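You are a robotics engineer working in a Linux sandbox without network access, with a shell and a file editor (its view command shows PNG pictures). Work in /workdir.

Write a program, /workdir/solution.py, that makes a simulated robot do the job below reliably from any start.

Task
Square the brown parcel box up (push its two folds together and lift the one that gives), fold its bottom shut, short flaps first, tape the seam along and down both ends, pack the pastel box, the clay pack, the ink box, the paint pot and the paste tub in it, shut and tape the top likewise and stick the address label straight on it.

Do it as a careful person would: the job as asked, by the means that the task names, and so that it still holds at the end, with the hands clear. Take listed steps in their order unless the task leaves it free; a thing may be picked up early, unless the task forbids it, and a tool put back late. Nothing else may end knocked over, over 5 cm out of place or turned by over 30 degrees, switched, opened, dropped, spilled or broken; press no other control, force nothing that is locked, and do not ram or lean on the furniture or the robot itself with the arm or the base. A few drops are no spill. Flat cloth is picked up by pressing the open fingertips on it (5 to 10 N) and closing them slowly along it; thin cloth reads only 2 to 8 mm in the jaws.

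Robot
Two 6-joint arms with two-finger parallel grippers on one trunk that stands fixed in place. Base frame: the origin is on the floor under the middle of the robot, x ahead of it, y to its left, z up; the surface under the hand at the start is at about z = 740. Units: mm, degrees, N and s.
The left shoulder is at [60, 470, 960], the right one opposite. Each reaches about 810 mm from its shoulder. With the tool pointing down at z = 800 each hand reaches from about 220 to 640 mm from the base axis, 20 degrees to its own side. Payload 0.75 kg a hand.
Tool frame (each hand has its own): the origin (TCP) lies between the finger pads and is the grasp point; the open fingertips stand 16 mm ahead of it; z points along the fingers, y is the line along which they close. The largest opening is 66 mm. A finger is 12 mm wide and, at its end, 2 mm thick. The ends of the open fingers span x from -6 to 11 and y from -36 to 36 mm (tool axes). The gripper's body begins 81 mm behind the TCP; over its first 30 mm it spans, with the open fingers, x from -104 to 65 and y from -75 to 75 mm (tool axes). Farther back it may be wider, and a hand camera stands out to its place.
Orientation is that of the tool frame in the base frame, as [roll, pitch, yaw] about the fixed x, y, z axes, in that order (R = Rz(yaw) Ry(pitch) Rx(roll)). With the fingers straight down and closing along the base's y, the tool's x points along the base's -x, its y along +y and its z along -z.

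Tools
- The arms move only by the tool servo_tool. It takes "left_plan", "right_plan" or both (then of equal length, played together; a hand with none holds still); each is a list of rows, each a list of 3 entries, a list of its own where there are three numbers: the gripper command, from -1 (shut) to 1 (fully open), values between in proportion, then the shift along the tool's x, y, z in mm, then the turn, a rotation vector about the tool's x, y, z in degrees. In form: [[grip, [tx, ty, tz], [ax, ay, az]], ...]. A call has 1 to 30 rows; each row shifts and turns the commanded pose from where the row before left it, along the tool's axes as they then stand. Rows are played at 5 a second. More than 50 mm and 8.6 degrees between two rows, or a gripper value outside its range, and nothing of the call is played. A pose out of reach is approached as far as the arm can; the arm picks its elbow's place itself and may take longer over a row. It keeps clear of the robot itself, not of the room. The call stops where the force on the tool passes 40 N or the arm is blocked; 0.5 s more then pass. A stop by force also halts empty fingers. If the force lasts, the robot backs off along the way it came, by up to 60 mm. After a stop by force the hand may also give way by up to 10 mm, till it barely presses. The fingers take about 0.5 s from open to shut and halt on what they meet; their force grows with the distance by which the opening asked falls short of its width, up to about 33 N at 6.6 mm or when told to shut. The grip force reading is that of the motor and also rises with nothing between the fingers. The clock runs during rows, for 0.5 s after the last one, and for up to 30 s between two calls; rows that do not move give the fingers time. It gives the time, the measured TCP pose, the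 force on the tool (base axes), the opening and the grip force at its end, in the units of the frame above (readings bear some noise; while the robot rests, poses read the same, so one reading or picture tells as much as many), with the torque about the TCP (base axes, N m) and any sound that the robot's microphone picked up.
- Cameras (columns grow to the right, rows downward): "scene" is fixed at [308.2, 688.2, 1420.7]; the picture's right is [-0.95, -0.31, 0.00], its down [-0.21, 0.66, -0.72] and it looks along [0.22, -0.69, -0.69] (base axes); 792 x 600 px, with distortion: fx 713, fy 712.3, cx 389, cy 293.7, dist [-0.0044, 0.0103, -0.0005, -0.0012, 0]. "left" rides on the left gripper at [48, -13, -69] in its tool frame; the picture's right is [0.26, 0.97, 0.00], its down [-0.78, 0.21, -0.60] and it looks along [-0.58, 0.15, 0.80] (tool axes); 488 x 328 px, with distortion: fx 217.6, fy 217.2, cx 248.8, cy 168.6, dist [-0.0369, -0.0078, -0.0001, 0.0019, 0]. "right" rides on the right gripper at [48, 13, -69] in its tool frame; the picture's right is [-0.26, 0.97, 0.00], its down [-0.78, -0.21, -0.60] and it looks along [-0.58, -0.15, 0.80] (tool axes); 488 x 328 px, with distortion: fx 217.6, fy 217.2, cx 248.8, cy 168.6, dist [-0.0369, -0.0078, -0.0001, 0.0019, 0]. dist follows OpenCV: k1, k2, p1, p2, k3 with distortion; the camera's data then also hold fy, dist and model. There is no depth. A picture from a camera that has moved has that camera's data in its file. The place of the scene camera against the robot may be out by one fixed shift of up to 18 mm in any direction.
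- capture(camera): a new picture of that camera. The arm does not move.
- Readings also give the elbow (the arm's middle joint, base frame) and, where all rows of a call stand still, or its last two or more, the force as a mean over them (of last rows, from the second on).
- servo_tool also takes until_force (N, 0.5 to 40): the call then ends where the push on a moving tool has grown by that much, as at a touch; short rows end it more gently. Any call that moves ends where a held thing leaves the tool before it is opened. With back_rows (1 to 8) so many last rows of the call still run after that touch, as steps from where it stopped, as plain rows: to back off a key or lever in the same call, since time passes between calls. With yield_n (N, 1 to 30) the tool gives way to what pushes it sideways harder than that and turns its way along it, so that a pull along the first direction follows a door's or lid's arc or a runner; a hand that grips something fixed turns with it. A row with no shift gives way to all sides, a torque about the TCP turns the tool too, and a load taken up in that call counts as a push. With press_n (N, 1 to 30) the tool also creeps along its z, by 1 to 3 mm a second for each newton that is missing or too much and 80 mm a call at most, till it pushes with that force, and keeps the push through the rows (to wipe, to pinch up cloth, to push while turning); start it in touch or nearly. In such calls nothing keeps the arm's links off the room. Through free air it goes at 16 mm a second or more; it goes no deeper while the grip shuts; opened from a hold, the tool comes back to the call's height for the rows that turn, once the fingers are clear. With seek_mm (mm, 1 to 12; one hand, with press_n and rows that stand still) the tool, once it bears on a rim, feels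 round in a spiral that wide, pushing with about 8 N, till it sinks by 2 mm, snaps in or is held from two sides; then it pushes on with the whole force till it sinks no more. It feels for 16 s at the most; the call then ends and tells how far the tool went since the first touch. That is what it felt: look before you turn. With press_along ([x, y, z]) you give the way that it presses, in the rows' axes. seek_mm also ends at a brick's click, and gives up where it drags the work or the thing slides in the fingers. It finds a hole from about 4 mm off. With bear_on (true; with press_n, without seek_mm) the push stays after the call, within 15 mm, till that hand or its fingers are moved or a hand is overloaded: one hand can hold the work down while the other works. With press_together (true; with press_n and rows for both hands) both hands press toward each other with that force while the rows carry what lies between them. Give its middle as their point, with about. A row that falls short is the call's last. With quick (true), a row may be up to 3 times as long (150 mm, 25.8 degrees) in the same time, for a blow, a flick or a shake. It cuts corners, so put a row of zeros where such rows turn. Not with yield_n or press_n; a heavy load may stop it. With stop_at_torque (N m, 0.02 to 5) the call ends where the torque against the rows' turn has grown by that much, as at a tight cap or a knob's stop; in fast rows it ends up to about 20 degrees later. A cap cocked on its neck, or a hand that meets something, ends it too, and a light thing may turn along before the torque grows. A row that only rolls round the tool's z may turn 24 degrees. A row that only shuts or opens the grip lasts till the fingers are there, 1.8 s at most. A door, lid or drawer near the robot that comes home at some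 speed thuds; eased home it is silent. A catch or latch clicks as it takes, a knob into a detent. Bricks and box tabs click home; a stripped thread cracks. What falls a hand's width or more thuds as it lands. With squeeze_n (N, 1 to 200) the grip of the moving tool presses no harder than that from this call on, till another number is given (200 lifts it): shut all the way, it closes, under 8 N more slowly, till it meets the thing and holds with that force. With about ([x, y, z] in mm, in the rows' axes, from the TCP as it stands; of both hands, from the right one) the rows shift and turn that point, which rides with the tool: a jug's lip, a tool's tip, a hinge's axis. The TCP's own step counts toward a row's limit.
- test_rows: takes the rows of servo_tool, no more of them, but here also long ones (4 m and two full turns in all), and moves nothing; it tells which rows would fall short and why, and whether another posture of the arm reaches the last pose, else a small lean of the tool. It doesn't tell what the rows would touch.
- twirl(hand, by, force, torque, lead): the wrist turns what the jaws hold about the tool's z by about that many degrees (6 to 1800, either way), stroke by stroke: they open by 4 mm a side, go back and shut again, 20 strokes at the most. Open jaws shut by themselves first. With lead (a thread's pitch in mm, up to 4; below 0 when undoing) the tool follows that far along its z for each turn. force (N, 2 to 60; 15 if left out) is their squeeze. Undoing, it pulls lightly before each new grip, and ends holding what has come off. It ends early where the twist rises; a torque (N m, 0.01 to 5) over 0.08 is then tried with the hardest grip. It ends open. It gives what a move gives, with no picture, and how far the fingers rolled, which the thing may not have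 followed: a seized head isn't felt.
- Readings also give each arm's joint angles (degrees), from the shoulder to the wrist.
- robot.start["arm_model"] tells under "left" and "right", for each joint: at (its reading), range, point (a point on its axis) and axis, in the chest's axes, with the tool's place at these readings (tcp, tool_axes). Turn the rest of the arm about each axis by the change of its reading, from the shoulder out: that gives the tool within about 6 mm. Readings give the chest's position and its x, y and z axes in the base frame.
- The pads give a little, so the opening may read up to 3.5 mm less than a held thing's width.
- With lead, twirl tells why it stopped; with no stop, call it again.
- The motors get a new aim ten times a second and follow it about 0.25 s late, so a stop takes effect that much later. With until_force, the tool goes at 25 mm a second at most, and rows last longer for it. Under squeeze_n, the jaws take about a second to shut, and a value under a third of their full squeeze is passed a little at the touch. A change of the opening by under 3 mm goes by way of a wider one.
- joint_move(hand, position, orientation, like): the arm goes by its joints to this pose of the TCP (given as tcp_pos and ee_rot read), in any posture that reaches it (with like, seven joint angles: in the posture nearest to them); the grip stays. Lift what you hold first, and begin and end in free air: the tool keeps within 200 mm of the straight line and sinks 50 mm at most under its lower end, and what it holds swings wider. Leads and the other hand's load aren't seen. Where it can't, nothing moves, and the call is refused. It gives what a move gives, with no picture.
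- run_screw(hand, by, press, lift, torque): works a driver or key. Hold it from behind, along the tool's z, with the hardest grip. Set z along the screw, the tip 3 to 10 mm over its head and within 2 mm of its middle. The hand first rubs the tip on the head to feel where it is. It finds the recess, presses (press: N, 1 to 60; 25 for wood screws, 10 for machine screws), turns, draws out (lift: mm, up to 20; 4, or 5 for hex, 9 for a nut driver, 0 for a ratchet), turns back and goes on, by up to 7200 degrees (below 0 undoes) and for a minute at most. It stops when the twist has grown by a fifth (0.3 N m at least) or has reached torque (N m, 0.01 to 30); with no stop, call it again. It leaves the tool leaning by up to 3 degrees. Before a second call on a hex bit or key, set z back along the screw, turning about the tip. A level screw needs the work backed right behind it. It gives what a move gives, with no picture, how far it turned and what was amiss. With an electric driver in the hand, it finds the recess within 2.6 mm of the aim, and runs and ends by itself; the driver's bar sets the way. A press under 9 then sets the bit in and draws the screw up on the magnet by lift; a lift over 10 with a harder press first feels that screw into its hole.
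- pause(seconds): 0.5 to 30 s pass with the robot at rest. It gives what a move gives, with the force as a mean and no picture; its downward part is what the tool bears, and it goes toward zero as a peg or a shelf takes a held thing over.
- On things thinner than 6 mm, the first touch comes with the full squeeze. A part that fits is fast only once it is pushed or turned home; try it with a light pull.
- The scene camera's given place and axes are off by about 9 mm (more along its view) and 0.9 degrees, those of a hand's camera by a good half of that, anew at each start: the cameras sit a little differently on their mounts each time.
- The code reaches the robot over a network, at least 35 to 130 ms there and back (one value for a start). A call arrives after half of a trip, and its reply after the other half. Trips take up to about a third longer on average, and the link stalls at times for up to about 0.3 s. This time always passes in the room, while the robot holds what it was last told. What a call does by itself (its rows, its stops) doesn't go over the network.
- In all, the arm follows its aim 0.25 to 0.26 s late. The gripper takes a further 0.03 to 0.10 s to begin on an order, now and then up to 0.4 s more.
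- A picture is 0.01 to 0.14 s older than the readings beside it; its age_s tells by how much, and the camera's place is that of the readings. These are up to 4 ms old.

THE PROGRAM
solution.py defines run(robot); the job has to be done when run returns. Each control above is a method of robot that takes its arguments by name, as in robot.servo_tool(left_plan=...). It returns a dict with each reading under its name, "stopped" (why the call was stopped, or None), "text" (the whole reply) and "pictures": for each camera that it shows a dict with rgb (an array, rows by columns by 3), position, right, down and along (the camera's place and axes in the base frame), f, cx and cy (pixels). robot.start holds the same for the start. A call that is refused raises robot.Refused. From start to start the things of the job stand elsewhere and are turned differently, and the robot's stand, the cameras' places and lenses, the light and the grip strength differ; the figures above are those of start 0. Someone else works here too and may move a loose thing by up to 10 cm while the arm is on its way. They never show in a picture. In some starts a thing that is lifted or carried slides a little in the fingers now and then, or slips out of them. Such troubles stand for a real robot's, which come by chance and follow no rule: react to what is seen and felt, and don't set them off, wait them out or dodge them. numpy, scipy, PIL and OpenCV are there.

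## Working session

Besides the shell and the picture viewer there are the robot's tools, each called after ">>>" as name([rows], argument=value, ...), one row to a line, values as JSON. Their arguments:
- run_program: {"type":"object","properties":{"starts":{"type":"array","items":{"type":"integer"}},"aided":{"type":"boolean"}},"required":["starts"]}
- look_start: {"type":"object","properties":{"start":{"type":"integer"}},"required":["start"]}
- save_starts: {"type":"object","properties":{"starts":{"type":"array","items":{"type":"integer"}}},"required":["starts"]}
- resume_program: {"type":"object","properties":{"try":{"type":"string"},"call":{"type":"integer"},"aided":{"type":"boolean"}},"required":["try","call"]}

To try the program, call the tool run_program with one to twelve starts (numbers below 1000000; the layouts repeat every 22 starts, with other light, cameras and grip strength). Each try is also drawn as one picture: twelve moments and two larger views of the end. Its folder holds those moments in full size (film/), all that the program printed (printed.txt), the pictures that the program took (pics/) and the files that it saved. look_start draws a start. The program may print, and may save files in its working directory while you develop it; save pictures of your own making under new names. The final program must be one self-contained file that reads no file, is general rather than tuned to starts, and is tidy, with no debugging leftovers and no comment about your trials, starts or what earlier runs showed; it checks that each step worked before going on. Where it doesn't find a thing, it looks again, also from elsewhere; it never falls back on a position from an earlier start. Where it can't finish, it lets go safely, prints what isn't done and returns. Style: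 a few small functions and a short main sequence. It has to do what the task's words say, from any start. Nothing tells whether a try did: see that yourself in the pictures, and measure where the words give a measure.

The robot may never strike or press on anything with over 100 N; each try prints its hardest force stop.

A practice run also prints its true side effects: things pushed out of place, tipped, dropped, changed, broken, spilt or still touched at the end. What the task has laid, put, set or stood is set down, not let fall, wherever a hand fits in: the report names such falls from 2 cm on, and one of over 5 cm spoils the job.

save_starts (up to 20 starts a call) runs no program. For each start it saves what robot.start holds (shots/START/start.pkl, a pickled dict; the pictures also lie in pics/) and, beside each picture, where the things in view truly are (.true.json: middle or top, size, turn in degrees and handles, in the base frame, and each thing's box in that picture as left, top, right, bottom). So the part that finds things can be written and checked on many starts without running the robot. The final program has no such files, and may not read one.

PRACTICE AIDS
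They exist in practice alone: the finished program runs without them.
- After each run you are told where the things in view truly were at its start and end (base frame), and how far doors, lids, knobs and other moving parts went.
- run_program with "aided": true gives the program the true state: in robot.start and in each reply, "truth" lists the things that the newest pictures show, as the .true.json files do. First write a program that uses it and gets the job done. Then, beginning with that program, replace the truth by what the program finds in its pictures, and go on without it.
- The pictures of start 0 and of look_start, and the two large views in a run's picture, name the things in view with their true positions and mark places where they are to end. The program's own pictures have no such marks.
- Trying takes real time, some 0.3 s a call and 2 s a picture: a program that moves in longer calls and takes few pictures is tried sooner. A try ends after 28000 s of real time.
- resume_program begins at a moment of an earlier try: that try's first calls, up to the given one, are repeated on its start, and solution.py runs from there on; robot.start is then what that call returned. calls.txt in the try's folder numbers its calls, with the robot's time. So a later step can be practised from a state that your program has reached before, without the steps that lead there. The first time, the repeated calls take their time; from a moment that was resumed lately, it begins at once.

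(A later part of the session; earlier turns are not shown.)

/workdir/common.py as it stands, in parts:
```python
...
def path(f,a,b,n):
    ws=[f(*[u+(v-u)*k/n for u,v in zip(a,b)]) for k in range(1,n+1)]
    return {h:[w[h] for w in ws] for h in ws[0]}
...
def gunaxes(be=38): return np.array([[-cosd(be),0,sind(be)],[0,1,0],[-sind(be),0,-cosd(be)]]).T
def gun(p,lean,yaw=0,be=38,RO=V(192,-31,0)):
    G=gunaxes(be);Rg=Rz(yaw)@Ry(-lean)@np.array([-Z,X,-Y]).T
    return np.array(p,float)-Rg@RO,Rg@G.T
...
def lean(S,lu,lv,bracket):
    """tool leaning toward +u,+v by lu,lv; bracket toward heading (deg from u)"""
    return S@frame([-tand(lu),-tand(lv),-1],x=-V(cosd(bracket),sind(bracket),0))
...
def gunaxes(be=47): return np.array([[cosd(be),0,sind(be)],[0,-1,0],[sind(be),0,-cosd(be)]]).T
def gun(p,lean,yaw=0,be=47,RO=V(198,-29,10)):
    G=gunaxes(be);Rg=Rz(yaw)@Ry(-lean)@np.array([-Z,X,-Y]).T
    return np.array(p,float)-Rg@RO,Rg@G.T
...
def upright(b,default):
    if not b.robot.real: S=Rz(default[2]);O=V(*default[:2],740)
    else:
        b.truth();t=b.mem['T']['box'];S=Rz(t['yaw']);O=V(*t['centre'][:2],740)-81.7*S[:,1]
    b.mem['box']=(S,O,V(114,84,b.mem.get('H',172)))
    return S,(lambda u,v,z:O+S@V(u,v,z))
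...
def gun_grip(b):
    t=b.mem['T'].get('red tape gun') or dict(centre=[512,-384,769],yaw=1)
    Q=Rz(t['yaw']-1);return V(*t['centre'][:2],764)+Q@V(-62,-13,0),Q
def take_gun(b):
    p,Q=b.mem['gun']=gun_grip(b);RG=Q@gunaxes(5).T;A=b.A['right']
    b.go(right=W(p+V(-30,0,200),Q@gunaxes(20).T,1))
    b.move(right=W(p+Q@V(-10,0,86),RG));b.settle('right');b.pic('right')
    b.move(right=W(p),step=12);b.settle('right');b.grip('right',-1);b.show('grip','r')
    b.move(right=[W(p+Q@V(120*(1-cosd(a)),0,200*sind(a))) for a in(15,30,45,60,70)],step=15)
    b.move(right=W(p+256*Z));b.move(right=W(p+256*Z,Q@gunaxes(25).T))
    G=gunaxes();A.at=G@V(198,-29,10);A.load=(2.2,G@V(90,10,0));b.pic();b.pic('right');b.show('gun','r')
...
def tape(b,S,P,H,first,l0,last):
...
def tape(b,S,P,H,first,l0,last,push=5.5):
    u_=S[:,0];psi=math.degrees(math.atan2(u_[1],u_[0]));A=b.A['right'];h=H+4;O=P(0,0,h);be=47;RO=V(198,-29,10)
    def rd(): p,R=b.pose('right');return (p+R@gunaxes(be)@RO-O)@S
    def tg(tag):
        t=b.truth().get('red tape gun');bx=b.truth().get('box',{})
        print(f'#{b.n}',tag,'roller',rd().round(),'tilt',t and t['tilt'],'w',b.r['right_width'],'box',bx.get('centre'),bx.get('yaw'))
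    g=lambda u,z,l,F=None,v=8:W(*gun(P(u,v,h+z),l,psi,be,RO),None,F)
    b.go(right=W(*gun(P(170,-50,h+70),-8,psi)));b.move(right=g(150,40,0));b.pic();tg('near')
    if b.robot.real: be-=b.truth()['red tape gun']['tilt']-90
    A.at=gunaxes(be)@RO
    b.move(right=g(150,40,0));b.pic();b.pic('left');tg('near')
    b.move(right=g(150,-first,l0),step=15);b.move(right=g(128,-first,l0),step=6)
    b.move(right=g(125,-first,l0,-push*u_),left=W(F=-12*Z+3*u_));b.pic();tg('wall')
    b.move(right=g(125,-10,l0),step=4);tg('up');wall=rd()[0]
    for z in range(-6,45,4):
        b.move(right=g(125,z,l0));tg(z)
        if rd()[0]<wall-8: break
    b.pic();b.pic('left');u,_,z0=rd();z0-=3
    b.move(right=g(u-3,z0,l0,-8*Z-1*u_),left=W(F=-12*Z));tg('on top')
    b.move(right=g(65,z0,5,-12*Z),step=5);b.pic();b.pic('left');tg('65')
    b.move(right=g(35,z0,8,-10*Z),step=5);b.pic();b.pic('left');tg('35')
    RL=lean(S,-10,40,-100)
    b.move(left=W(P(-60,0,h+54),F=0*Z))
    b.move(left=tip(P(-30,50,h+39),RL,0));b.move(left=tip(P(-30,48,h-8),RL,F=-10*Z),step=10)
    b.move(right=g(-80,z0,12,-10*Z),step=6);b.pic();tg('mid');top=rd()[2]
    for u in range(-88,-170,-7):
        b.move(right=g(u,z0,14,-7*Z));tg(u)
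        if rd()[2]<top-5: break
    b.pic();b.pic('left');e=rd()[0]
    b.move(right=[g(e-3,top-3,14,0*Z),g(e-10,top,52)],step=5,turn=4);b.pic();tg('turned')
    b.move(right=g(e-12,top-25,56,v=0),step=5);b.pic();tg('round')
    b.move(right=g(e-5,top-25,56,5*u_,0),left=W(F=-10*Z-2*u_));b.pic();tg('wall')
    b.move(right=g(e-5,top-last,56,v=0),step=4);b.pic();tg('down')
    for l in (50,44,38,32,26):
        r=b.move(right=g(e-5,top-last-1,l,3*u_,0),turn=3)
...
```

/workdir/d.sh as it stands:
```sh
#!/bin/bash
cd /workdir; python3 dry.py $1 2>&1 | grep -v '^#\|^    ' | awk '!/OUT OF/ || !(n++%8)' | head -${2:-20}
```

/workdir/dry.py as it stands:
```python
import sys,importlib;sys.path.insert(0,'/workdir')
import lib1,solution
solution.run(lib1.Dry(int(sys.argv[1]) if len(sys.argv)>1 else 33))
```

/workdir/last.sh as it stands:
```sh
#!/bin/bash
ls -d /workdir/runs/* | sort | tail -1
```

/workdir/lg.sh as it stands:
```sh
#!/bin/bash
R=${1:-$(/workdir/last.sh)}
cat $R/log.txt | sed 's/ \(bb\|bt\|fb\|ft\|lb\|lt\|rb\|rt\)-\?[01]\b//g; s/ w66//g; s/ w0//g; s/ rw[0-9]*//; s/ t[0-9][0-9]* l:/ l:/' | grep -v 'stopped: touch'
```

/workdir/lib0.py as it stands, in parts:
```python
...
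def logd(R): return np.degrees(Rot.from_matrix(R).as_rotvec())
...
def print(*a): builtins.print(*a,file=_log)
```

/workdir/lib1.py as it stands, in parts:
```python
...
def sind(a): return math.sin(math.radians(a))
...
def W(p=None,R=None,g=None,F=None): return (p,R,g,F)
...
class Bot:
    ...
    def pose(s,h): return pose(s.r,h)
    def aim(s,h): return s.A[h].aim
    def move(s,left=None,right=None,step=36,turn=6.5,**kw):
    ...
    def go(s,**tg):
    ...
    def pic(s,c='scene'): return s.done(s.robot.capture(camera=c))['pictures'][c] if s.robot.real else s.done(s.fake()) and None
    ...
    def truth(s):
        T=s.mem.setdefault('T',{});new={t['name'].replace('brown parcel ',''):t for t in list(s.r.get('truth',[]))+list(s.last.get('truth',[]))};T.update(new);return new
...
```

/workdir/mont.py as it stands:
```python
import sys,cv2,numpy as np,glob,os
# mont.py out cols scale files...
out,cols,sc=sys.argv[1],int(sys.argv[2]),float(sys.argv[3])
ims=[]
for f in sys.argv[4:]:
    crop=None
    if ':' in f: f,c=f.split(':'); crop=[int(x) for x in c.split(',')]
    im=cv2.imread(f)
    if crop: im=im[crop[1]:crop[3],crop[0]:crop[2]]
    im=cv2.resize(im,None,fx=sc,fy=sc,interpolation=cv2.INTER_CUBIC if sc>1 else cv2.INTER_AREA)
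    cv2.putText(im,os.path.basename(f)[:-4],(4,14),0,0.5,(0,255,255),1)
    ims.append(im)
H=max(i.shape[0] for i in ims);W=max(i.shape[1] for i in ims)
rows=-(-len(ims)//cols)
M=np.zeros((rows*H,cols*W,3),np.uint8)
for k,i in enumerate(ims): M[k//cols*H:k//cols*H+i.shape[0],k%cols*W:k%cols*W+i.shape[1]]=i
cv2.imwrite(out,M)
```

View /workdir/v/a.png

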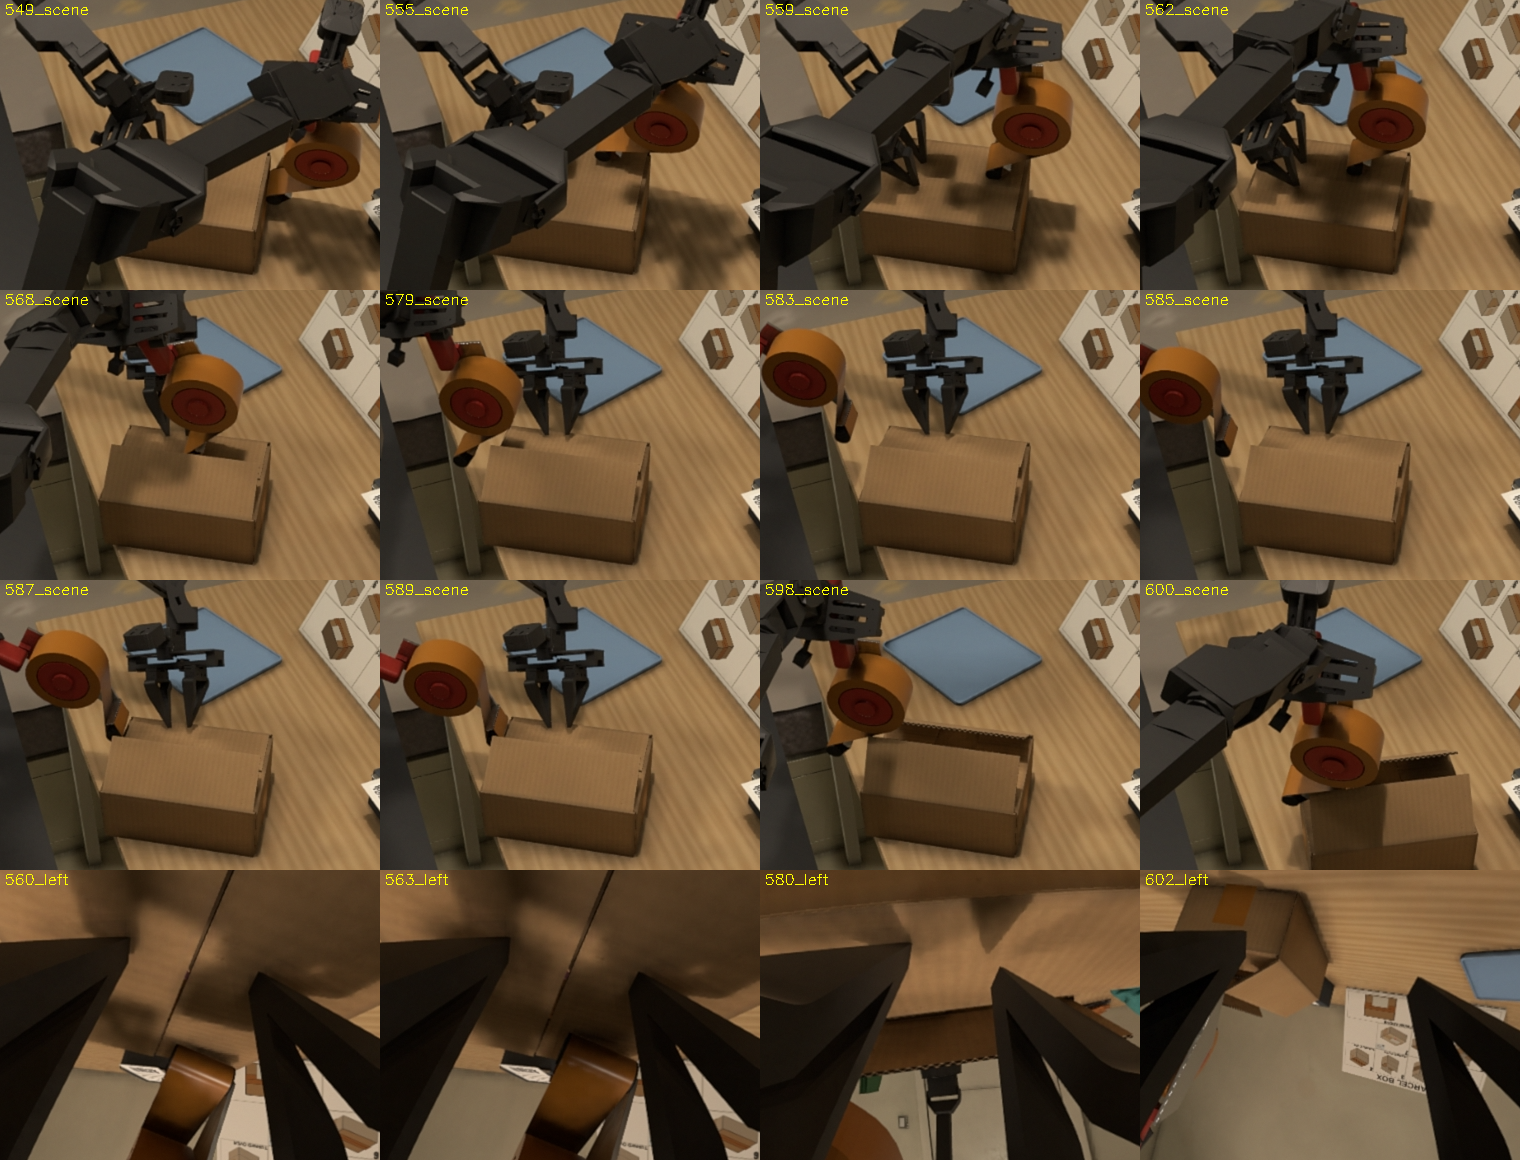

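```bash
cd /workdir; cat > solution.py <<'E'
import sys,time; sys.path.insert(0,'/workdir')
from common import *
@safe
def run(robot):
    b=Bot(robot,('068_start33',463));b.mem['H']=95
    S,P=upright(b,(397,-22,-32));H=91
    u_=S[:,0];psi=math.degrees(math.atan2(u_[1],u_[0]));A=b.A['right'];h=H+4;O=P(0,0,h);be=53;RO=V(222,-29,10)
    def rd(): p,R=b.pose('right');return (p+R@gunaxes(be)@RO-O)@S
    def tg(tag):
        t=b.truth().get('red tape gun');bx=b.truth().get('box',{})
        print(f'#{b.n}',tag,'roller',rd().round(),'tilt',t and t['tilt'],'w',b.r['right_width'],'rot',logd(b.pose('right')[1]@A.aim[1].T)@S,b.r['right_wrist_torque'])
    g=lambda u,z,l,F=None,v=4,tw=0:W(*gun(P(u,v,h+z),l,psi+tw,be,RO),None,F)
    A.at=gunaxes(be)@RO
    b.go(right=g(170,50,-8,v=-50));b.move(right=g(150,20,0));b.pic();b.pic('left');tg('near')
    b.move(right=g(150,-50,-5,tw=10),step=15);b.move(right=g(128,-50,-5,tw=10),step=6)
    b.move(right=g(125,-50,-5,-5*u_,tw=10),left=W(F=-12*Z+3*u_));b.pic();b.pic('left');tg('wall')
    for tw in (10,7.5,5,2.5,0,-2.5,-5,-7.5,-10):
        b.move(right=g(125,-50,-5,tw=tw),step=6);r=b.move(right=g(125,-25,-5,tw=tw),step=6);b.pic('left');tg(tw)
        if 'rip' in r['text']: break
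    b.move(right=g(135,20,-5,0*Z));b.pic();b.pic('left');tg('off')
E
./d.sh 33
```

```text
(no output)
```

>>> resume_program(try="068_start33", call=463, aided=true)

```text
start 33: the program ran to its end; ended at 772 s after 15 calls; force stops 0; side effects: pc carton back top is still touched; pc carton front top is still touched; pc gun is still touched; picture: runs/071_start33/film.png
truly, at the start (base frame, mm): brown parcel box middle [465.0, -25.0, 742.0], turned -90.0 degrees; pastel box middle [524.0, 411.0, 757.0], turned 19.0 degrees; brown parcel box inside top [425.0, -25.0, 823.0], turned -90.0 degrees; clay pack middle [508.0, 320.0, 760.0], turned 19.0 degrees; ink box middle [529.0, 243.0, 773.0], turned 19.0 degrees; paint pot middle [607.0, 355.0, 769.0], turned 109.0 degrees; paste tub middle [619.0, 274.0, 764.0], turned 109.0 degrees; address label middle [679.0, -180.0, 815.0], turned -90.0 degrees; goods tray middle [550.0, 335.0, 745.0], turned 19.0 degrees; brown parcel box front bottom flap middle [379.0, -25.0, 742.0], turned to 0.0 degrees (shut 90.0, open 0.0); brown parcel box left bottom flap middle [383.0, 5.0, 748.0], turned to 0.0 degrees (shut 90.0, open 0.0); brown parcel box back bottom flap middle [379.0, -185.0, 751.0], turned to 0.0 degrees (shut 90.0, open 0.0); brown parcel box right bottom flap middle [383.0, -215.0, 745.0], turned to -0.0 degrees (shut 90.0, open 0.0); brown parcel box left wall middle [465.0, 5.0, 748.0], turned to 2.0 degrees (shut 90.0, open 0.0); brown parcel box back wall middle [465.0, -185.0, 751.0], turned to 178.0 degrees (shut 90.0, open 0.0); brown parcel box right wall middle [465.0, -215.0, 745.0], turned to 2.0 degrees (shut 90.0, open 0.0)
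truly, at the end (base frame, mm): brown parcel box middle [441.0, 48.0, 787.0], turned -32.0 degrees; address label middle [679.0, -180.0, 815.0], turned -90.0 degrees; brown parcel box left top flap middle [338.0, 16.0, 829.0], turned to 90.0 degrees (shut 90.0, open 0.0); brown parcel box front top flap middle [420.0, 14.0, 833.0], turned to 90.3 degrees (shut 90.0, open 0.0); brown parcel box back top flap middle [377.0, -57.0, 834.0], turned to 89.0 degrees (shut 90.0, open 0.0); red tape gun middle [561.0, -128.0, 1003.0], turned 179.0 degrees; brown parcel box back wall middle [355.0, -91.0, 787.0], turned to 90.2 degrees (shut 90.0, open 0.0); brown parcel box right top flap middle [459.0, -59.0, 829.0], turned to 90.0 degrees (shut 90.0, open 0.0); brown parcel box back bottom flap middle [377.0, -57.0, 742.0], turned to 90.0 degrees (shut 90.0, open 0.0); brown parcel box right wall middle [493.0, -80.0, 787.0], turned to 89.8 degrees (shut 90.0, open 0.0); label feeder middle [705.0, -180.0, 777.0], turned -90.0 degrees; goods tray middle [550.0, 335.0, 745.0], turned 19.0 degrees; parcel leaflet middle [855.0, 130.0, 873.0], turned -90.0 degrees
truly, parts that move: brown parcel box front bottom flap turns from 90 (shut) to 0 (open) degrees: 0 at the start, 0 to 0 on the way, 0 at the end; brown parcel box left bottom flap turns from 90 (shut) to 0 (open) degrees: 0 at the start, 0 to 0 on the way, 0 at the end; brown parcel box back bottom flap turns from 90 (shut) to 0 (open) degrees: 0 at the start, 0 to 90 on the way, 90 at the end; brown parcel box right bottom flap turns from 90 (shut) to 0 (open) degrees: -0 at the start, -0 to -0 on the way, -0 at the end; brown parcel box left wall turns from 90 (shut) to 0 (open) degrees: 2 at the start, 2 to 2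 on the way, 2 at the end; brown parcel box back wall turns from 90 (shut) to 0 (open) degrees: 178 at the start, 90.2 to 178 on the way, 90.2 at the end; brown parcel box right wall turns from 90 (shut) to 0 (open) degrees: 2 at the start, 2 to 89.8 on the way, 89.8 at the end; brown parcel box left top flap turns from 90 (shut) to 0 (open) degrees: 90 at the start, 90 to 90 on the way, 90 at the end
```

```bash
cd /workdir; ./lg.sh | sed 's/ [a-z][btw]90//g'; P=$(./last.sh)/pics; python3 mont.py v/a.png 3 1.3 $(ls $P/*scene.png | tail -2 | sed 's/$/:250,170,630,460/') $(ls $P/*left.png | tail -1 | sed 's/$/:50,30,430,320/')
```

```text
#467 near roller [145.   7.  25.] tilt 90 w 22.1 rot [1.2 0.9 0.3] [0.03, 0.14, 0.04]
  #470 heard: rip
#472 wall roller [101.  16. -36.] tilt 88 w 24.3 rot [2.8 4.7 0.4] [-0.64, -1.52, -0.04]
  #474 heard: rip
#475 10 roller [94. 17. -3.] tilt 85 w 24.5 rot [3.3 5.3 1.5] [-0.53, -0.99, 0.06]
#478 off roller [133.   6.  24.] tilt 86 w 21.7 rot [1.  0.8 0.3] [0.19, -0.11, -0.01]
```

View /workdir/v/a.png

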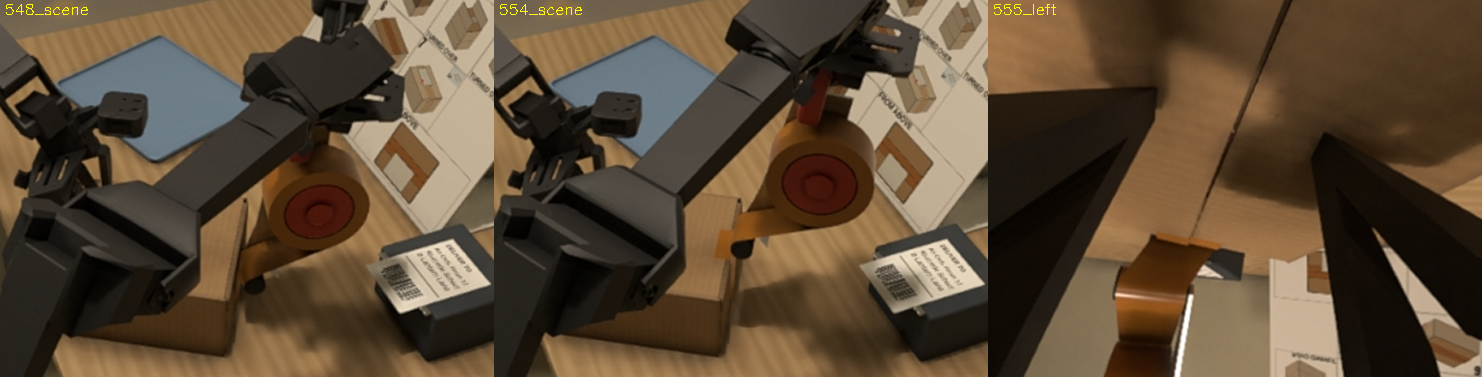

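```bash
cd /workdir; sed -i 's/tw=10)/tw=-10)/g; s/for tw in (10,7.5,5,2.5,0,-2.5,-5,-7.5,-10)/for tw in (-10,-7.5,-5,-2.5,0,2.5,5,7.5,10)/; s/g(125,-25,-5/g(125,-38,-5/; s/,-50,-5/,-56,-5/g' solution.py; ./d.sh 33
```

```text
(no output)
```

>>> resume_program(try="068_start33", call=463, aided=true)

```text
start 33: the program ran to its end; ended at 771 s after 15 calls; force stops 0; side effects: pc carton back top is still touched; pc carton front top is still touched; pc gun is still touched; picture: runs/072_start33/film.png
truly, at the start (base frame, mm): brown parcel box middle [465.0, -25.0, 742.0], turned -90.0 degrees; pastel box middle [524.0, 411.0, 757.0], turned 19.0 degrees; brown parcel box inside top [425.0, -25.0, 823.0], turned -90.0 degrees; clay pack middle [508.0, 320.0, 760.0], turned 19.0 degrees; ink box middle [529.0, 243.0, 773.0], turned 19.0 degrees; paint pot middle [607.0, 355.0, 769.0], turned 109.0 degrees; paste tub middle [619.0, 274.0, 764.0], turned 109.0 degrees; address label middle [679.0, -180.0, 815.0], turned -90.0 degrees; goods tray middle [550.0, 335.0, 745.0], turned 19.0 degrees; brown parcel box front bottom flap middle [379.0, -25.0, 742.0], turned to 0.0 degrees (shut 90.0, open 0.0); brown parcel box left bottom flap middle [383.0, 5.0, 748.0], turned to 0.0 degrees (shut 90.0, open 0.0); brown parcel box back bottom flap middle [379.0, -185.0, 751.0], turned to 0.0 degrees (shut 90.0, open 0.0); brown parcel box right bottom flap middle [383.0, -215.0, 745.0], turned to -0.0 degrees (shut 90.0, open 0.0); brown parcel box left wall middle [465.0, 5.0, 748.0], turned to 2.0 degrees (shut 90.0, open 0.0); brown parcel box back wall middle [465.0, -185.0, 751.0], turned to 178.0 degrees (shut 90.0, open 0.0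); brown parcel box right wall middle [465.0, -215.0, 745.0], turned to 2.0 degrees (shut 90.0, open 0.0)
truly, at the end (base frame, mm): brown parcel box middle [441.0, 48.0, 787.0], turned -32.0 degrees; address label middle [679.0, -180.0, 815.0], turned -90.0 degrees; brown parcel box left top flap middle [338.0, 16.0, 829.0], turned to 90.0 degrees (shut 90.0, open 0.0); brown parcel box front top flap middle [420.0, 14.0, 833.0], turned to 90.3 degrees (shut 90.0, open 0.0); brown parcel box back top flap middle [377.0, -57.0, 834.0], turned to 89.1 degrees (shut 90.0, open 0.0); red tape gun middle [567.0, -123.0, 1004.0], turned 127.0 degrees; brown parcel box back wall middle [355.0, -91.0, 787.0], turned to 90.2 degrees (shut 90.0, open 0.0); brown parcel box right top flap middle [459.0, -59.0, 829.0], turned to 90.0 degrees (shut 90.0, open 0.0); brown parcel box right wall middle [493.0, -80.0, 787.0], turned to 89.8 degrees (shut 90.0, open 0.0); label feeder middle [705.0, -180.0, 777.0], turned -90.0 degrees; goods tray middle [550.0, 335.0, 745.0], turned 19.0 degrees
truly, parts that move: brown parcel box front bottom flap turns from 90 (shut) to 0 (open) degrees: 0 at the start, 0 to 0 on the way, 0 at the end; brown parcel box left bottom flap turns from 90 (shut) to 0 (open) degrees: 0 at the start, 0 to 0 on the way, 0 at the end; brown parcel box back bottom flap turns from 90 (shut) to 0 (open) degrees: 0 at the start, 0 to 0 on the way, 0 at the end; brown parcel box right bottom flap turns from 90 (shut) to 0 (open) degrees: -0 at the start, -0 to -0 on the way, -0 at the end; brown parcel box left wall turns from 90 (shut) to 0 (open) degrees: 2 at the start, 2 to 2 on the way, 2 at the end; brown parcel box back wall turns from 90 (shut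) to 0 (open) degrees: 178 at the start, 90.2 to 178 on the way, 90.2 at the end; brown parcel box right wall turns from 90 (shut) to 0 (open) degrees: 2 at the start, 2 to 89.8 on the way, 89.8 at the end; brown parcel box left top flap turns from 90 (shut) to 0 (open) degrees: 90 at the start, 90 to 90 on the way, 90 at the end
```

```bash
cd /workdir; ./lg.sh | sed 's/ [a-z][btw]90//g'; P=$(./last.sh)/pics; python3 mont.py v/a.png 3 1.3 $(ls $P/*scene.png | tail -2 | sed 's/$/:250,170,630,460/') $(ls $P/*left.png | tail -1 | sed 's/$/:50,30,430,320/')
```

```text
#467 near roller [143.   3.  21.] tilt 89 w 22.1 rot [0.3 1.4 0.2] [0.03, 0.15, 0.05]
  #470 heard: rip
#472 wall roller [110.  12. -46.] tilt 92 w 23.2 rot [2.1 3.5 0.5] [-0.77, -1.28, 0.13]
  #474 heard: rip
#475 -10 roller [107.  11. -30.] tilt 92 w 23.6 rot [2.  3.5 1.7] [-0.61, -1.49, 0.06]
  #476 heard: rip
#478 off roller [133.   8.  26.] tilt 92 w 21.5 rot [1.6 0.9 0.2] [0.16, -0.06, 0.0]
```

View /workdir/v/a.png

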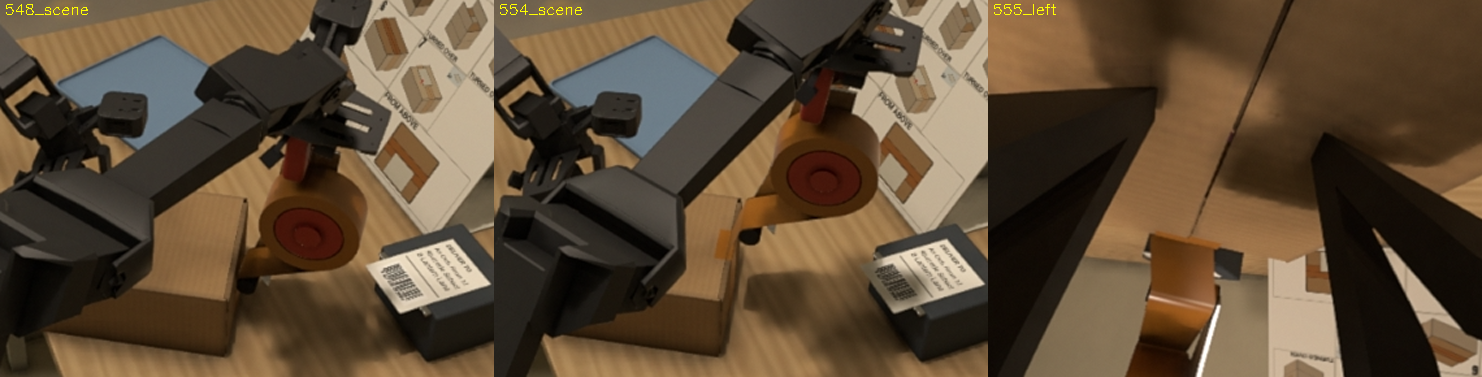

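```bash
cd /workdir; python3 - <<'E'
s=open('solution.py').read()
i=s.index("    b.move(right=g(150,-56")
s=s[:i]+'''    for v in (45,38,31,24,17,10):
        b.move(right=g(140,-50,-5,0*Z,v=v),step=15);b.move(right=g(128,-50,-5,v=v),step=6)
        r=b.move(right=g(125,-50,-5,-5*u_,v=v),left=W(F=-12*Z+3*u_));r2=b.move(right=g(125,-32,-5,v=v),step=6);b.pic('left');tg(v)
        if 'rip' in r['text']+r2['text']: break
    b.move(right=g(135,20,-5,0*Z,v=v));b.pic();b.pic('left');tg('off')
'''
open('solution.py','w').write(s)
E
./d.sh 33
```

```text
(no output)
```

>>> resume_program(try="068_start33", call=463, aided=true)

```text
start 33: the program ran to its end; ended at 791 s after 32 calls; force stops 0; side effects: pc carton back top is still touched; pc carton front top is still touched; pc gun is still touched; picture: runs/073_start33/film.png
truly, at the start (base frame, mm): brown parcel box middle [465.0, -25.0, 742.0], turned -90.0 degrees; pastel box middle [524.0, 411.0, 757.0], turned 19.0 degrees; brown parcel box inside top [425.0, -25.0, 823.0], turned -90.0 degrees; clay pack middle [508.0, 320.0, 760.0], turned 19.0 degrees; ink box middle [529.0, 243.0, 773.0], turned 19.0 degrees; paint pot middle [607.0, 355.0, 769.0], turned 109.0 degrees; paste tub middle [619.0, 274.0, 764.0], turned 109.0 degrees; address label middle [679.0, -180.0, 815.0], turned -90.0 degrees; goods tray middle [550.0, 335.0, 745.0], turned 19.0 degrees; brown parcel box front bottom flap middle [379.0, -25.0, 742.0], turned to 0.0 degrees (shut 90.0, open 0.0); brown parcel box left bottom flap middle [383.0, 5.0, 748.0], turned to 0.0 degrees (shut 90.0, open 0.0); brown parcel box back bottom flap middle [379.0, -185.0, 751.0], turned to 0.0 degrees (shut 90.0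, open 0.0); brown parcel box right bottom flap middle [383.0, -215.0, 745.0], turned to -0.0 degrees (shut 90.0, open 0.0); brown parcel box left wall middle [465.0, 5.0, 748.0], turned to 2.0 degrees (shut 90.0, open 0.0); brown parcel box back wall middle [465.0, -185.0, 751.0], turned to 178.0 degrees (shut 90.0, open 0.0); brown parcel box right wall middle [465.0, -215.0, 745.0], turned to 2.0 degrees (shut 90.0, open 0.0)
truly, at the end (base frame, mm): brown parcel box middle [441.0, 48.0, 787.0], turned -32.0 degrees; address label middle [679.0, -180.0, 815.0], turned -90.0 degrees; brown parcel box left top flap middle [338.0, 16.0, 829.0], turned to 90.0 degrees (shut 90.0, open 0.0); brown parcel box front top flap middle [420.0, 14.0, 833.0], turned to 90.3 degrees (shut 90.0, open 0.0); brown parcel box back top flap middle [377.0, -57.0, 834.0], turned to 89.0 degrees (shut 90.0, open 0.0); red tape gun middle [568.0, -117.0, 997.0], turned 161.0 degrees; brown parcel box back wall middle [355.0, -91.0, 787.0], turned to 90.2 degrees (shut 90.0, open 0.0); brown parcel box right top flap middle [459.0, -59.0, 829.0], turned to 90.0 degrees (shut 90.0, open 0.0); brown parcel box back bottom flap middle [377.0, -57.0, 742.0], turned to 90.0 degrees (shut 90.0, open 0.0); brown parcel box right wall middle [493.0, -80.0, 787.0], turned to 89.8 degrees (shut 90.0, open 0.0); label feeder middle [705.0, -180.0, 777.0], turned -90.0 degrees; goods tray middle [550.0, 335.0, 745.0], turned 19.0 degrees; parcel leaflet middle [855.0, 130.0, 873.0], turned -90.0 degrees
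truly, parts that move: brown parcel box front bottom flap turns from 90 (shut) to 0 (open) degrees: 0 at the start, 0 to 0 on the way, 0 at the end; brown parcel box left bottom flap turns from 90 (shut) to 0 (open) degrees: 0 at the start, 0 to 0 on the way, 0 at the end; brown parcel box back bottom flap turns from 90 (shut) to 0 (open) degrees: 0 at the start, 0 to 90 on the way, 90 at the end; brown parcel box right bottom flap turns from 90 (shut) to 0 (open) degrees: -0 at the start, -0 to -0 on the way, -0 at the end; brown parcel box left wall turns from 90 (shut) to 0 (open) degrees: 2 at the start, 2 to 2 on the way, 2 at the end; brown parcel box back wall turns from 90 (shut) to 0 (open) degrees: 178 at the start, 90.2 to 178 on the way, 90.2 at the end; brown parcel box right wall turns from 90 (shut) to 0 (open) degrees: 2 at the start, 2 to 89.8 on the way, 89.8 at the end; brown parcel box left top flap turns from 90 (shut) to 0 (open) degrees: 90 at the start, 90 to 90 on the way, 90 at the end
```

```bash
cd /workdir; ./lg.sh | sed 's/ [a-z][btw]90//g'; P=$(./last.sh)/pics; python3 mont.py v/a.png 4 1 $(ls $P/*scene.png | tail -1 | sed 's/$/:250,170,630,460/') $(ls $P/*left.png | tail -3 | sed 's/$/:50,30,430,320/')
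```

```text
#467 near roller [145.   7.  23.] tilt 90 w 22.1 rot [1.1 1.  0.3] [0.03, 0.13, 0.05]
#472 45 roller [105.  49. -35.] tilt 90 w 23.3 rot [1.3 4.3 2.2] [-0.77, -1.54, -0.04]
#477 38 roller [106.  46. -17.] tilt 93 w 23.7 rot [2.8 3.6 2.3] [-0.75, -1.59, -0.15]
#482 31 roller [104.  41. -16.] tilt 93 w 23.9 rot [2.9 3.9 1.9] [-0.7, -1.42, -0.1]
#487 24 roller [104.  34. -14.] tilt 92 w 23.6 rot [2.8 3.6 2.3] [-0.7, -1.55, -0.07]
  #490 heard: rip
  #491 heard: rip
#492 17 roller [102.  27. -17.] tilt 90 w 23.6 rot [2.8 3.8 2.2] [-0.63, -1.45, 0.04]
  #493 heard: rip
#495 off roller [132.  20.  28.] tilt 89 w 21.7 rot [ 1.   1.  -0.2] [0.17, -0.08, -0.01]
```

View /workdir/v/a.png

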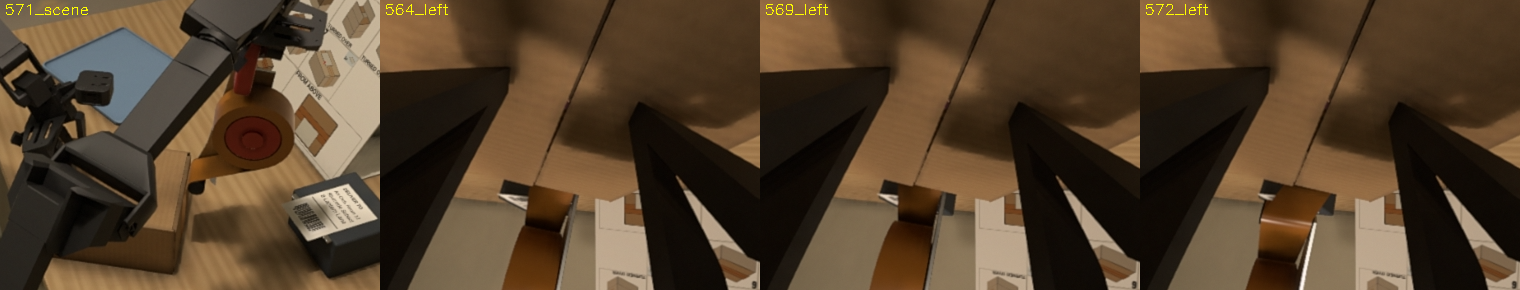

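```bash
cd /workdir; python3 - <<'E'
s=open('common.py').read()
s=s.replace("""    if b.robot.real: be-=b.truth()['red tape gun']['tilt']-90
    A.at=gunaxes(be)@RO
    b.move(right=g(150,40,0));b.pic();b.pic('left');tg('near')
""","""    def measure():
        t=b.truth()['red tape gun'];a=t['tilt']-90;return (V(*t['centre'])-O)@S+V(-14,152*sind(a),-152),a
    for i in range(2*b.robot.real):
        m,a=measure();print('   measured',m,a);be+=a;p,R=b.pose('right');e=(O+S@m-p)@R@gunaxes(be)
        d=Rx(0)@e;L=np.hypot(d[0],d[2]);RO=V(L,-29,RO[2]+(m[1]-rd()[1] if i else 0)*0)
        RO=V(e[0],-29,e[2]);A.at=gunaxes(be)@RO;print('   RO',e,be)
        b.move(right=g(150,25,0));b.pic();b.pic('left');tg('near')
""")
s=s.replace("g=lambda u,z,l,F=None,v=8:W(*gun(P(u,v,h+z),l,psi,be,RO),None,F)","g=lambda u,z,l,F=None,v=0:W(*gun(P(u,v,h+z),l,psi,be,RO),None,F)")
s=s.replace("V(-62,-13,0),Q","V(-46,-13,0),Q")
s=s.replace("for z in range(-6,45,4):","for z in range(-22,30,4):").replace("b.move(right=g(125,-10,l0),step=4);tg('up')","b.move(right=g(125,-26,l0),step=4);tg('up')")
s=s.replace("""        b.move(right=g(u,z0,14,-7*Z));tg(u)""","""        b.move(right=g(u,z0,14,-7*Z));tg(u);assert not b.last['stopped']""")
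open('common.py','w').write(s)
E
cat > solution.py <<'E'
import sys,time; sys.path.insert(0,'/workdir')
from common import *
@safe
def run(robot):
    b=Bot(robot,('067_start33',448));b.mem['H']=95
    S,P=upright(b,(397,-22,-32));print(P(0,0,0))
    take_gun(b)
    tape(b,S,P,91,66,-5,62,5)
    b.go(left=W(P(-230,20,160),lean(S,-45,0,0),1));b.pic('left')
E
./d.sh 33
```

```text
[397. -22. 740.]
```

>>> resume_program(try="067_start33", call=448, aided=true)

```text
start 33: the program ran to its end; ended at 819 s after 65 calls; force stops 0; side effects: pc carton front top is still touched; pc gun is still touched; picture: runs/074_start33/film.png
truly, at the start (base frame, mm): brown parcel box middle [465.0, -25.0, 742.0], turned -90.0 degrees; pastel box middle [524.0, 411.0, 757.0], turned 19.0 degrees; brown parcel box inside top [425.0, -25.0, 823.0], turned -90.0 degrees; clay pack middle [508.0, 320.0, 760.0], turned 19.0 degrees; ink box middle [529.0, 243.0, 773.0], turned 19.0 degrees; paint pot middle [607.0, 355.0, 769.0], turned 109.0 degrees; paste tub middle [619.0, 274.0, 764.0], turned 109.0 degrees; address label middle [679.0, -180.0, 815.0], turned -90.0 degrees; goods tray middle [550.0, 335.0, 745.0], turned 19.0 degrees; brown parcel box front bottom flap middle [379.0, -25.0, 742.0], turned to 0.0 degrees (shut 90.0, open 0.0); brown parcel box left bottom flap middle [383.0, 5.0, 748.0], turned to 0.0 degrees (shut 90.0, open 0.0); brown parcel box back bottom flap middle [379.0, -185.0, 751.0], turned to 0.0 degrees (shut 90.0, open 0.0); brown parcel box right bottom flap middle [383.0, -215.0, 745.0], turned to -0.0 degrees (shut 90.0, open 0.0); brown parcel box left wall middle [465.0, 5.0, 748.0], turned to 2.0 degrees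 (shut 90.0, open 0.0); brown parcel box back wall middle [465.0, -185.0, 751.0], turned to 178.0 degrees (shut 90.0, open 0.0); brown parcel box right wall middle [465.0, -215.0, 745.0], turned to 2.0 degrees (shut 90.0, open 0.0)
truly, at the end (base frame, mm): brown parcel box middle [442.0, 48.0, 787.0], turned -32.0 degrees; address label middle [679.0, -180.0, 815.0], turned -90.0 degrees; brown parcel box front top flap middle [420.0, 13.0, 833.0], turned to 90.3 degrees (shut 90.0, open 0.0); brown parcel box left top flap middle [338.0, 16.0, 829.0], turned to 90.0 degrees (shut 90.0, open 0.0); red tape gun middle [168.0, 120.0, 946.0], turned -34.0 degrees; brown parcel box back top flap middle [377.0, -57.0, 833.0], turned to 90.1 degrees (shut 90.0, open 0.0); brown parcel box right top flap middle [459.0, -59.0, 829.0], turned to 90.0 degrees (shut 90.0, open 0.0); brown parcel box left wall middle [303.0, 37.0, 787.0], turned to 89.9 degrees (shut 90.0, open 0.0); brown parcel box back wall middle [356.0, -92.0, 787.0], turned to 90.1 degrees (shut 90.0, open 0.0); brown parcel box right wall middle [494.0, -81.0, 787.0], turned to 89.9 degrees (shut 90.0, open 0.0); goods tray middle [550.0, 335.0, 745.0], turned 19.0 degrees; label feeder middle [705.0, -180.0, 777.0], turned -90.0 degrees; parcel leaflet middle [855.0, 130.0, 873.0], turned -90.0 degrees
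truly, parts that move: brown parcel box front bottom flap turns from 90 (shut) to 0 (open) degrees: 0 at the start, 0 to 0 on the way, 0 at the end; brown parcel box left bottom flap turns from 90 (shut) to 0 (open) degrees: 0 at the start, 0 to 0 on the way, 0 at the end; brown parcel box back bottom flap turns from 90 (shut) to 0 (open) degrees: 0 at the start, 0 to 90.1 on the way, 90.1 at the end; brown parcel box right bottom flap turns from 90 (shut) to 0 (open) degrees: -0 at the start, -0 to -0 on the way, -0 at the end; brown parcel box left wall turns from 90 (shut) to 0 (open) degrees: 2 at the start, 2 to 89.9 on the way, 89.9 at the end; brown parcel box back wall turns from 90 (shut) to 0 (open) degrees: 178 at the start, 90.1 to 178 on the way, 90.1 at the end; brown parcel box right wall turns from 90 (shut) to 0 (open) degrees: 2 at the start, 2 to 89.9 on the way, 89.9 at the end; brown parcel box left top flap turns from 90 (shut) to 0 (open) degrees: 90 at the start, 90 to 90 on the way, 90 at the end
```

```bash
cd /workdir; ./lg.sh | sed 's/ [a-z][btw]90//g'; P=$(./last.sh)/pics; python3 mont.py v/a.png 4 1 $(ls $P/*scene.png | tail -12 | sed 's/$/:170,170,550,460/') $(ls $P/*left.png | tail -4 | sed 's/$/:50,30,430,320/')
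```

```text
[397.7 -21.3 740. ]
#458 grip t745 r:[468 -398 764] e[2 0 0] F[-4 -1 2] w22 | box[441 48 787] y-32 t90 bt89
#463 gun t752 r:[466 -398 1014] e[0 -2 -6] F[5 2 -4] w22 | box[441 48 787] y-32 t90 bt89
#466 near roller [145.   3.  47.] tilt 91 w 21.8 box [441.0, 48.0, 787.0] -32.0
   measured [181.7   1.4  36. ] 1
   RO [207.9   7.8  15.7] 48
#469 near roller [150.   2.  32.] tilt 90 w 21.8 box [441.0, 48.0, 787.0] -32.0
   measured [185.4   2.3  31. ] 0
   RO [208.3   6.   15.7] 48
#472 near roller [150.   3.  32.] tilt 90 w 21.8 box [441.0, 48.0, 787.0] -32.0
  #475 heard: rip
#476 wall roller [108.  12. -55.] tilt 90 w 23.4 box [441.0, 48.0, 787.0] -32.0
  #477 heard: snap, rip, rip
#477 up roller [103.  11. -17.] tilt 90 w 23.5 box [441.0, 48.0, 787.0] -32.0
#478 -22 roller [103.  11. -10.] tilt 90 w 23.5 box [441.0, 48.0, 787.0] -32.0
#479 -18 roller [103.  10.  -6.] tilt 89 w 23.5 box [441.0, 48.0, 787.0] -32.0
  #480 heard: rip
#480 -14 roller [100.  12.   2.] tilt 90 w 23.5 box [441.0, 48.0, 787.0] -32.0
#481 -10 roller [56. 19. 18.] tilt 90 w 21.9 box [441.0, 48.0, 787.0] -32.0
  #484 heard: snap, rip
#484 on top roller [46. -7.  9.] tilt 87 w 22.0 box [441.0, 48.0, 787.0] -32.0
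#487 65 roller [ 59. -12.   8.] tilt 86 w 22.0 box [441.0, 48.0, 787.0] -32.0
#490 35 roller [ 36. -12.   8.] tilt 86 w 22.0 box [441.0, 48.0, 787.0] -32.0
  #494 heard: snap
#495 mid roller [-85. -11.   7.] tilt 87 w 22.0 box [441.0, 49.0, 787.0] -32.0
#496 -88 roller [-98. -10.   7.] tilt 87 w 22.0 box [441.0, 49.0, 787.0] -32.0
#497 -95 roller [-104.  -11.    7.] tilt 87 w 22.0 box [441.0, 49.0, 787.0] -32.0
#498 -102 roller [-112.  -11.    6.] tilt 87 w 22.0 box [441.0, 48.0, 787.0] -32.0
#499 -109 roller [-119.  -12.    5.] tilt 87 w 22.0 box [441.0, 48.0, 787.0] -32.0
#500 -116 roller [-125.  -12.    5.] tilt 87 w 22.0 box [441.0, 48.0, 787.0] -32.0
#501 -123 roller [-133.  -12.    5.] tilt 87 w 22.0 box [441.0, 48.0, 787.0] -32.0
#502 -130 roller [-139.  -12.    4.] tilt 87 w 22.0 box [441.0, 48.0, 787.0] -32.0
#503 -137 roller [-147.  -12.    5.] tilt 87 w 22.0 box [441.0, 48.0, 787.0] -32.0
#504 -144 roller [-153.  -12.    5.] tilt 87 w 22.0 box [441.0, 48.0, 787.0] -32.0
#505 -151 roller [-161.  -12.    5.] tilt 87 w 22.0 box [441.0, 48.0, 787.0] -32.0
#506 -158 roller [-168.  -13.    4.] tilt 87 w 22.0 box [441.0, 48.0, 787.0] -32.0
#507 -165 roller [-175.  -13.    5.] tilt 87 w 22.0 box [441.0, 48.0, 787.0] -32.0
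OUT OF REACH right [129.  165.2 995.1] 605.0473762646021
OUT OF REACH right [125.1 167.6 993.2] 608.4330833446996
#512 turned roller [-187.   -2.   -4.] tilt 90 w 22.0 box [442.0, 48.0, 787.0] -32.0
OUT OF REACH right [123.8 168.4 988.8] 608.862627648283
OUT OF REACH right [122.5 169.2 984.3] 609.3425708619818
OUT OF REACH right [121.3 170.  979.9] 609.8728517939003
OUT OF REACH right [120.  170.8 975.4] 610.4533944557464
OUT OF REACH right [118.7 171.6 971. ] 611.0841081813106
OUT OF REACH right [117.4 172.4 966.5] 611.7648877625778
OUT OF REACH right [116.1 173.2 962.1] 612.4956136030455
OUT OF REACH right [114.8 174.  957.6] 613.2761518877729
  FELL SHORT: right hand out of reach, approached as far as the arm can: row 4 (row 4: the arm is stretched; short by 5.0 mm and 1.0 degrees)
EXC RuntimeError('fell short') [('run', 8), ('tape', 220), ('move', 99)]
```

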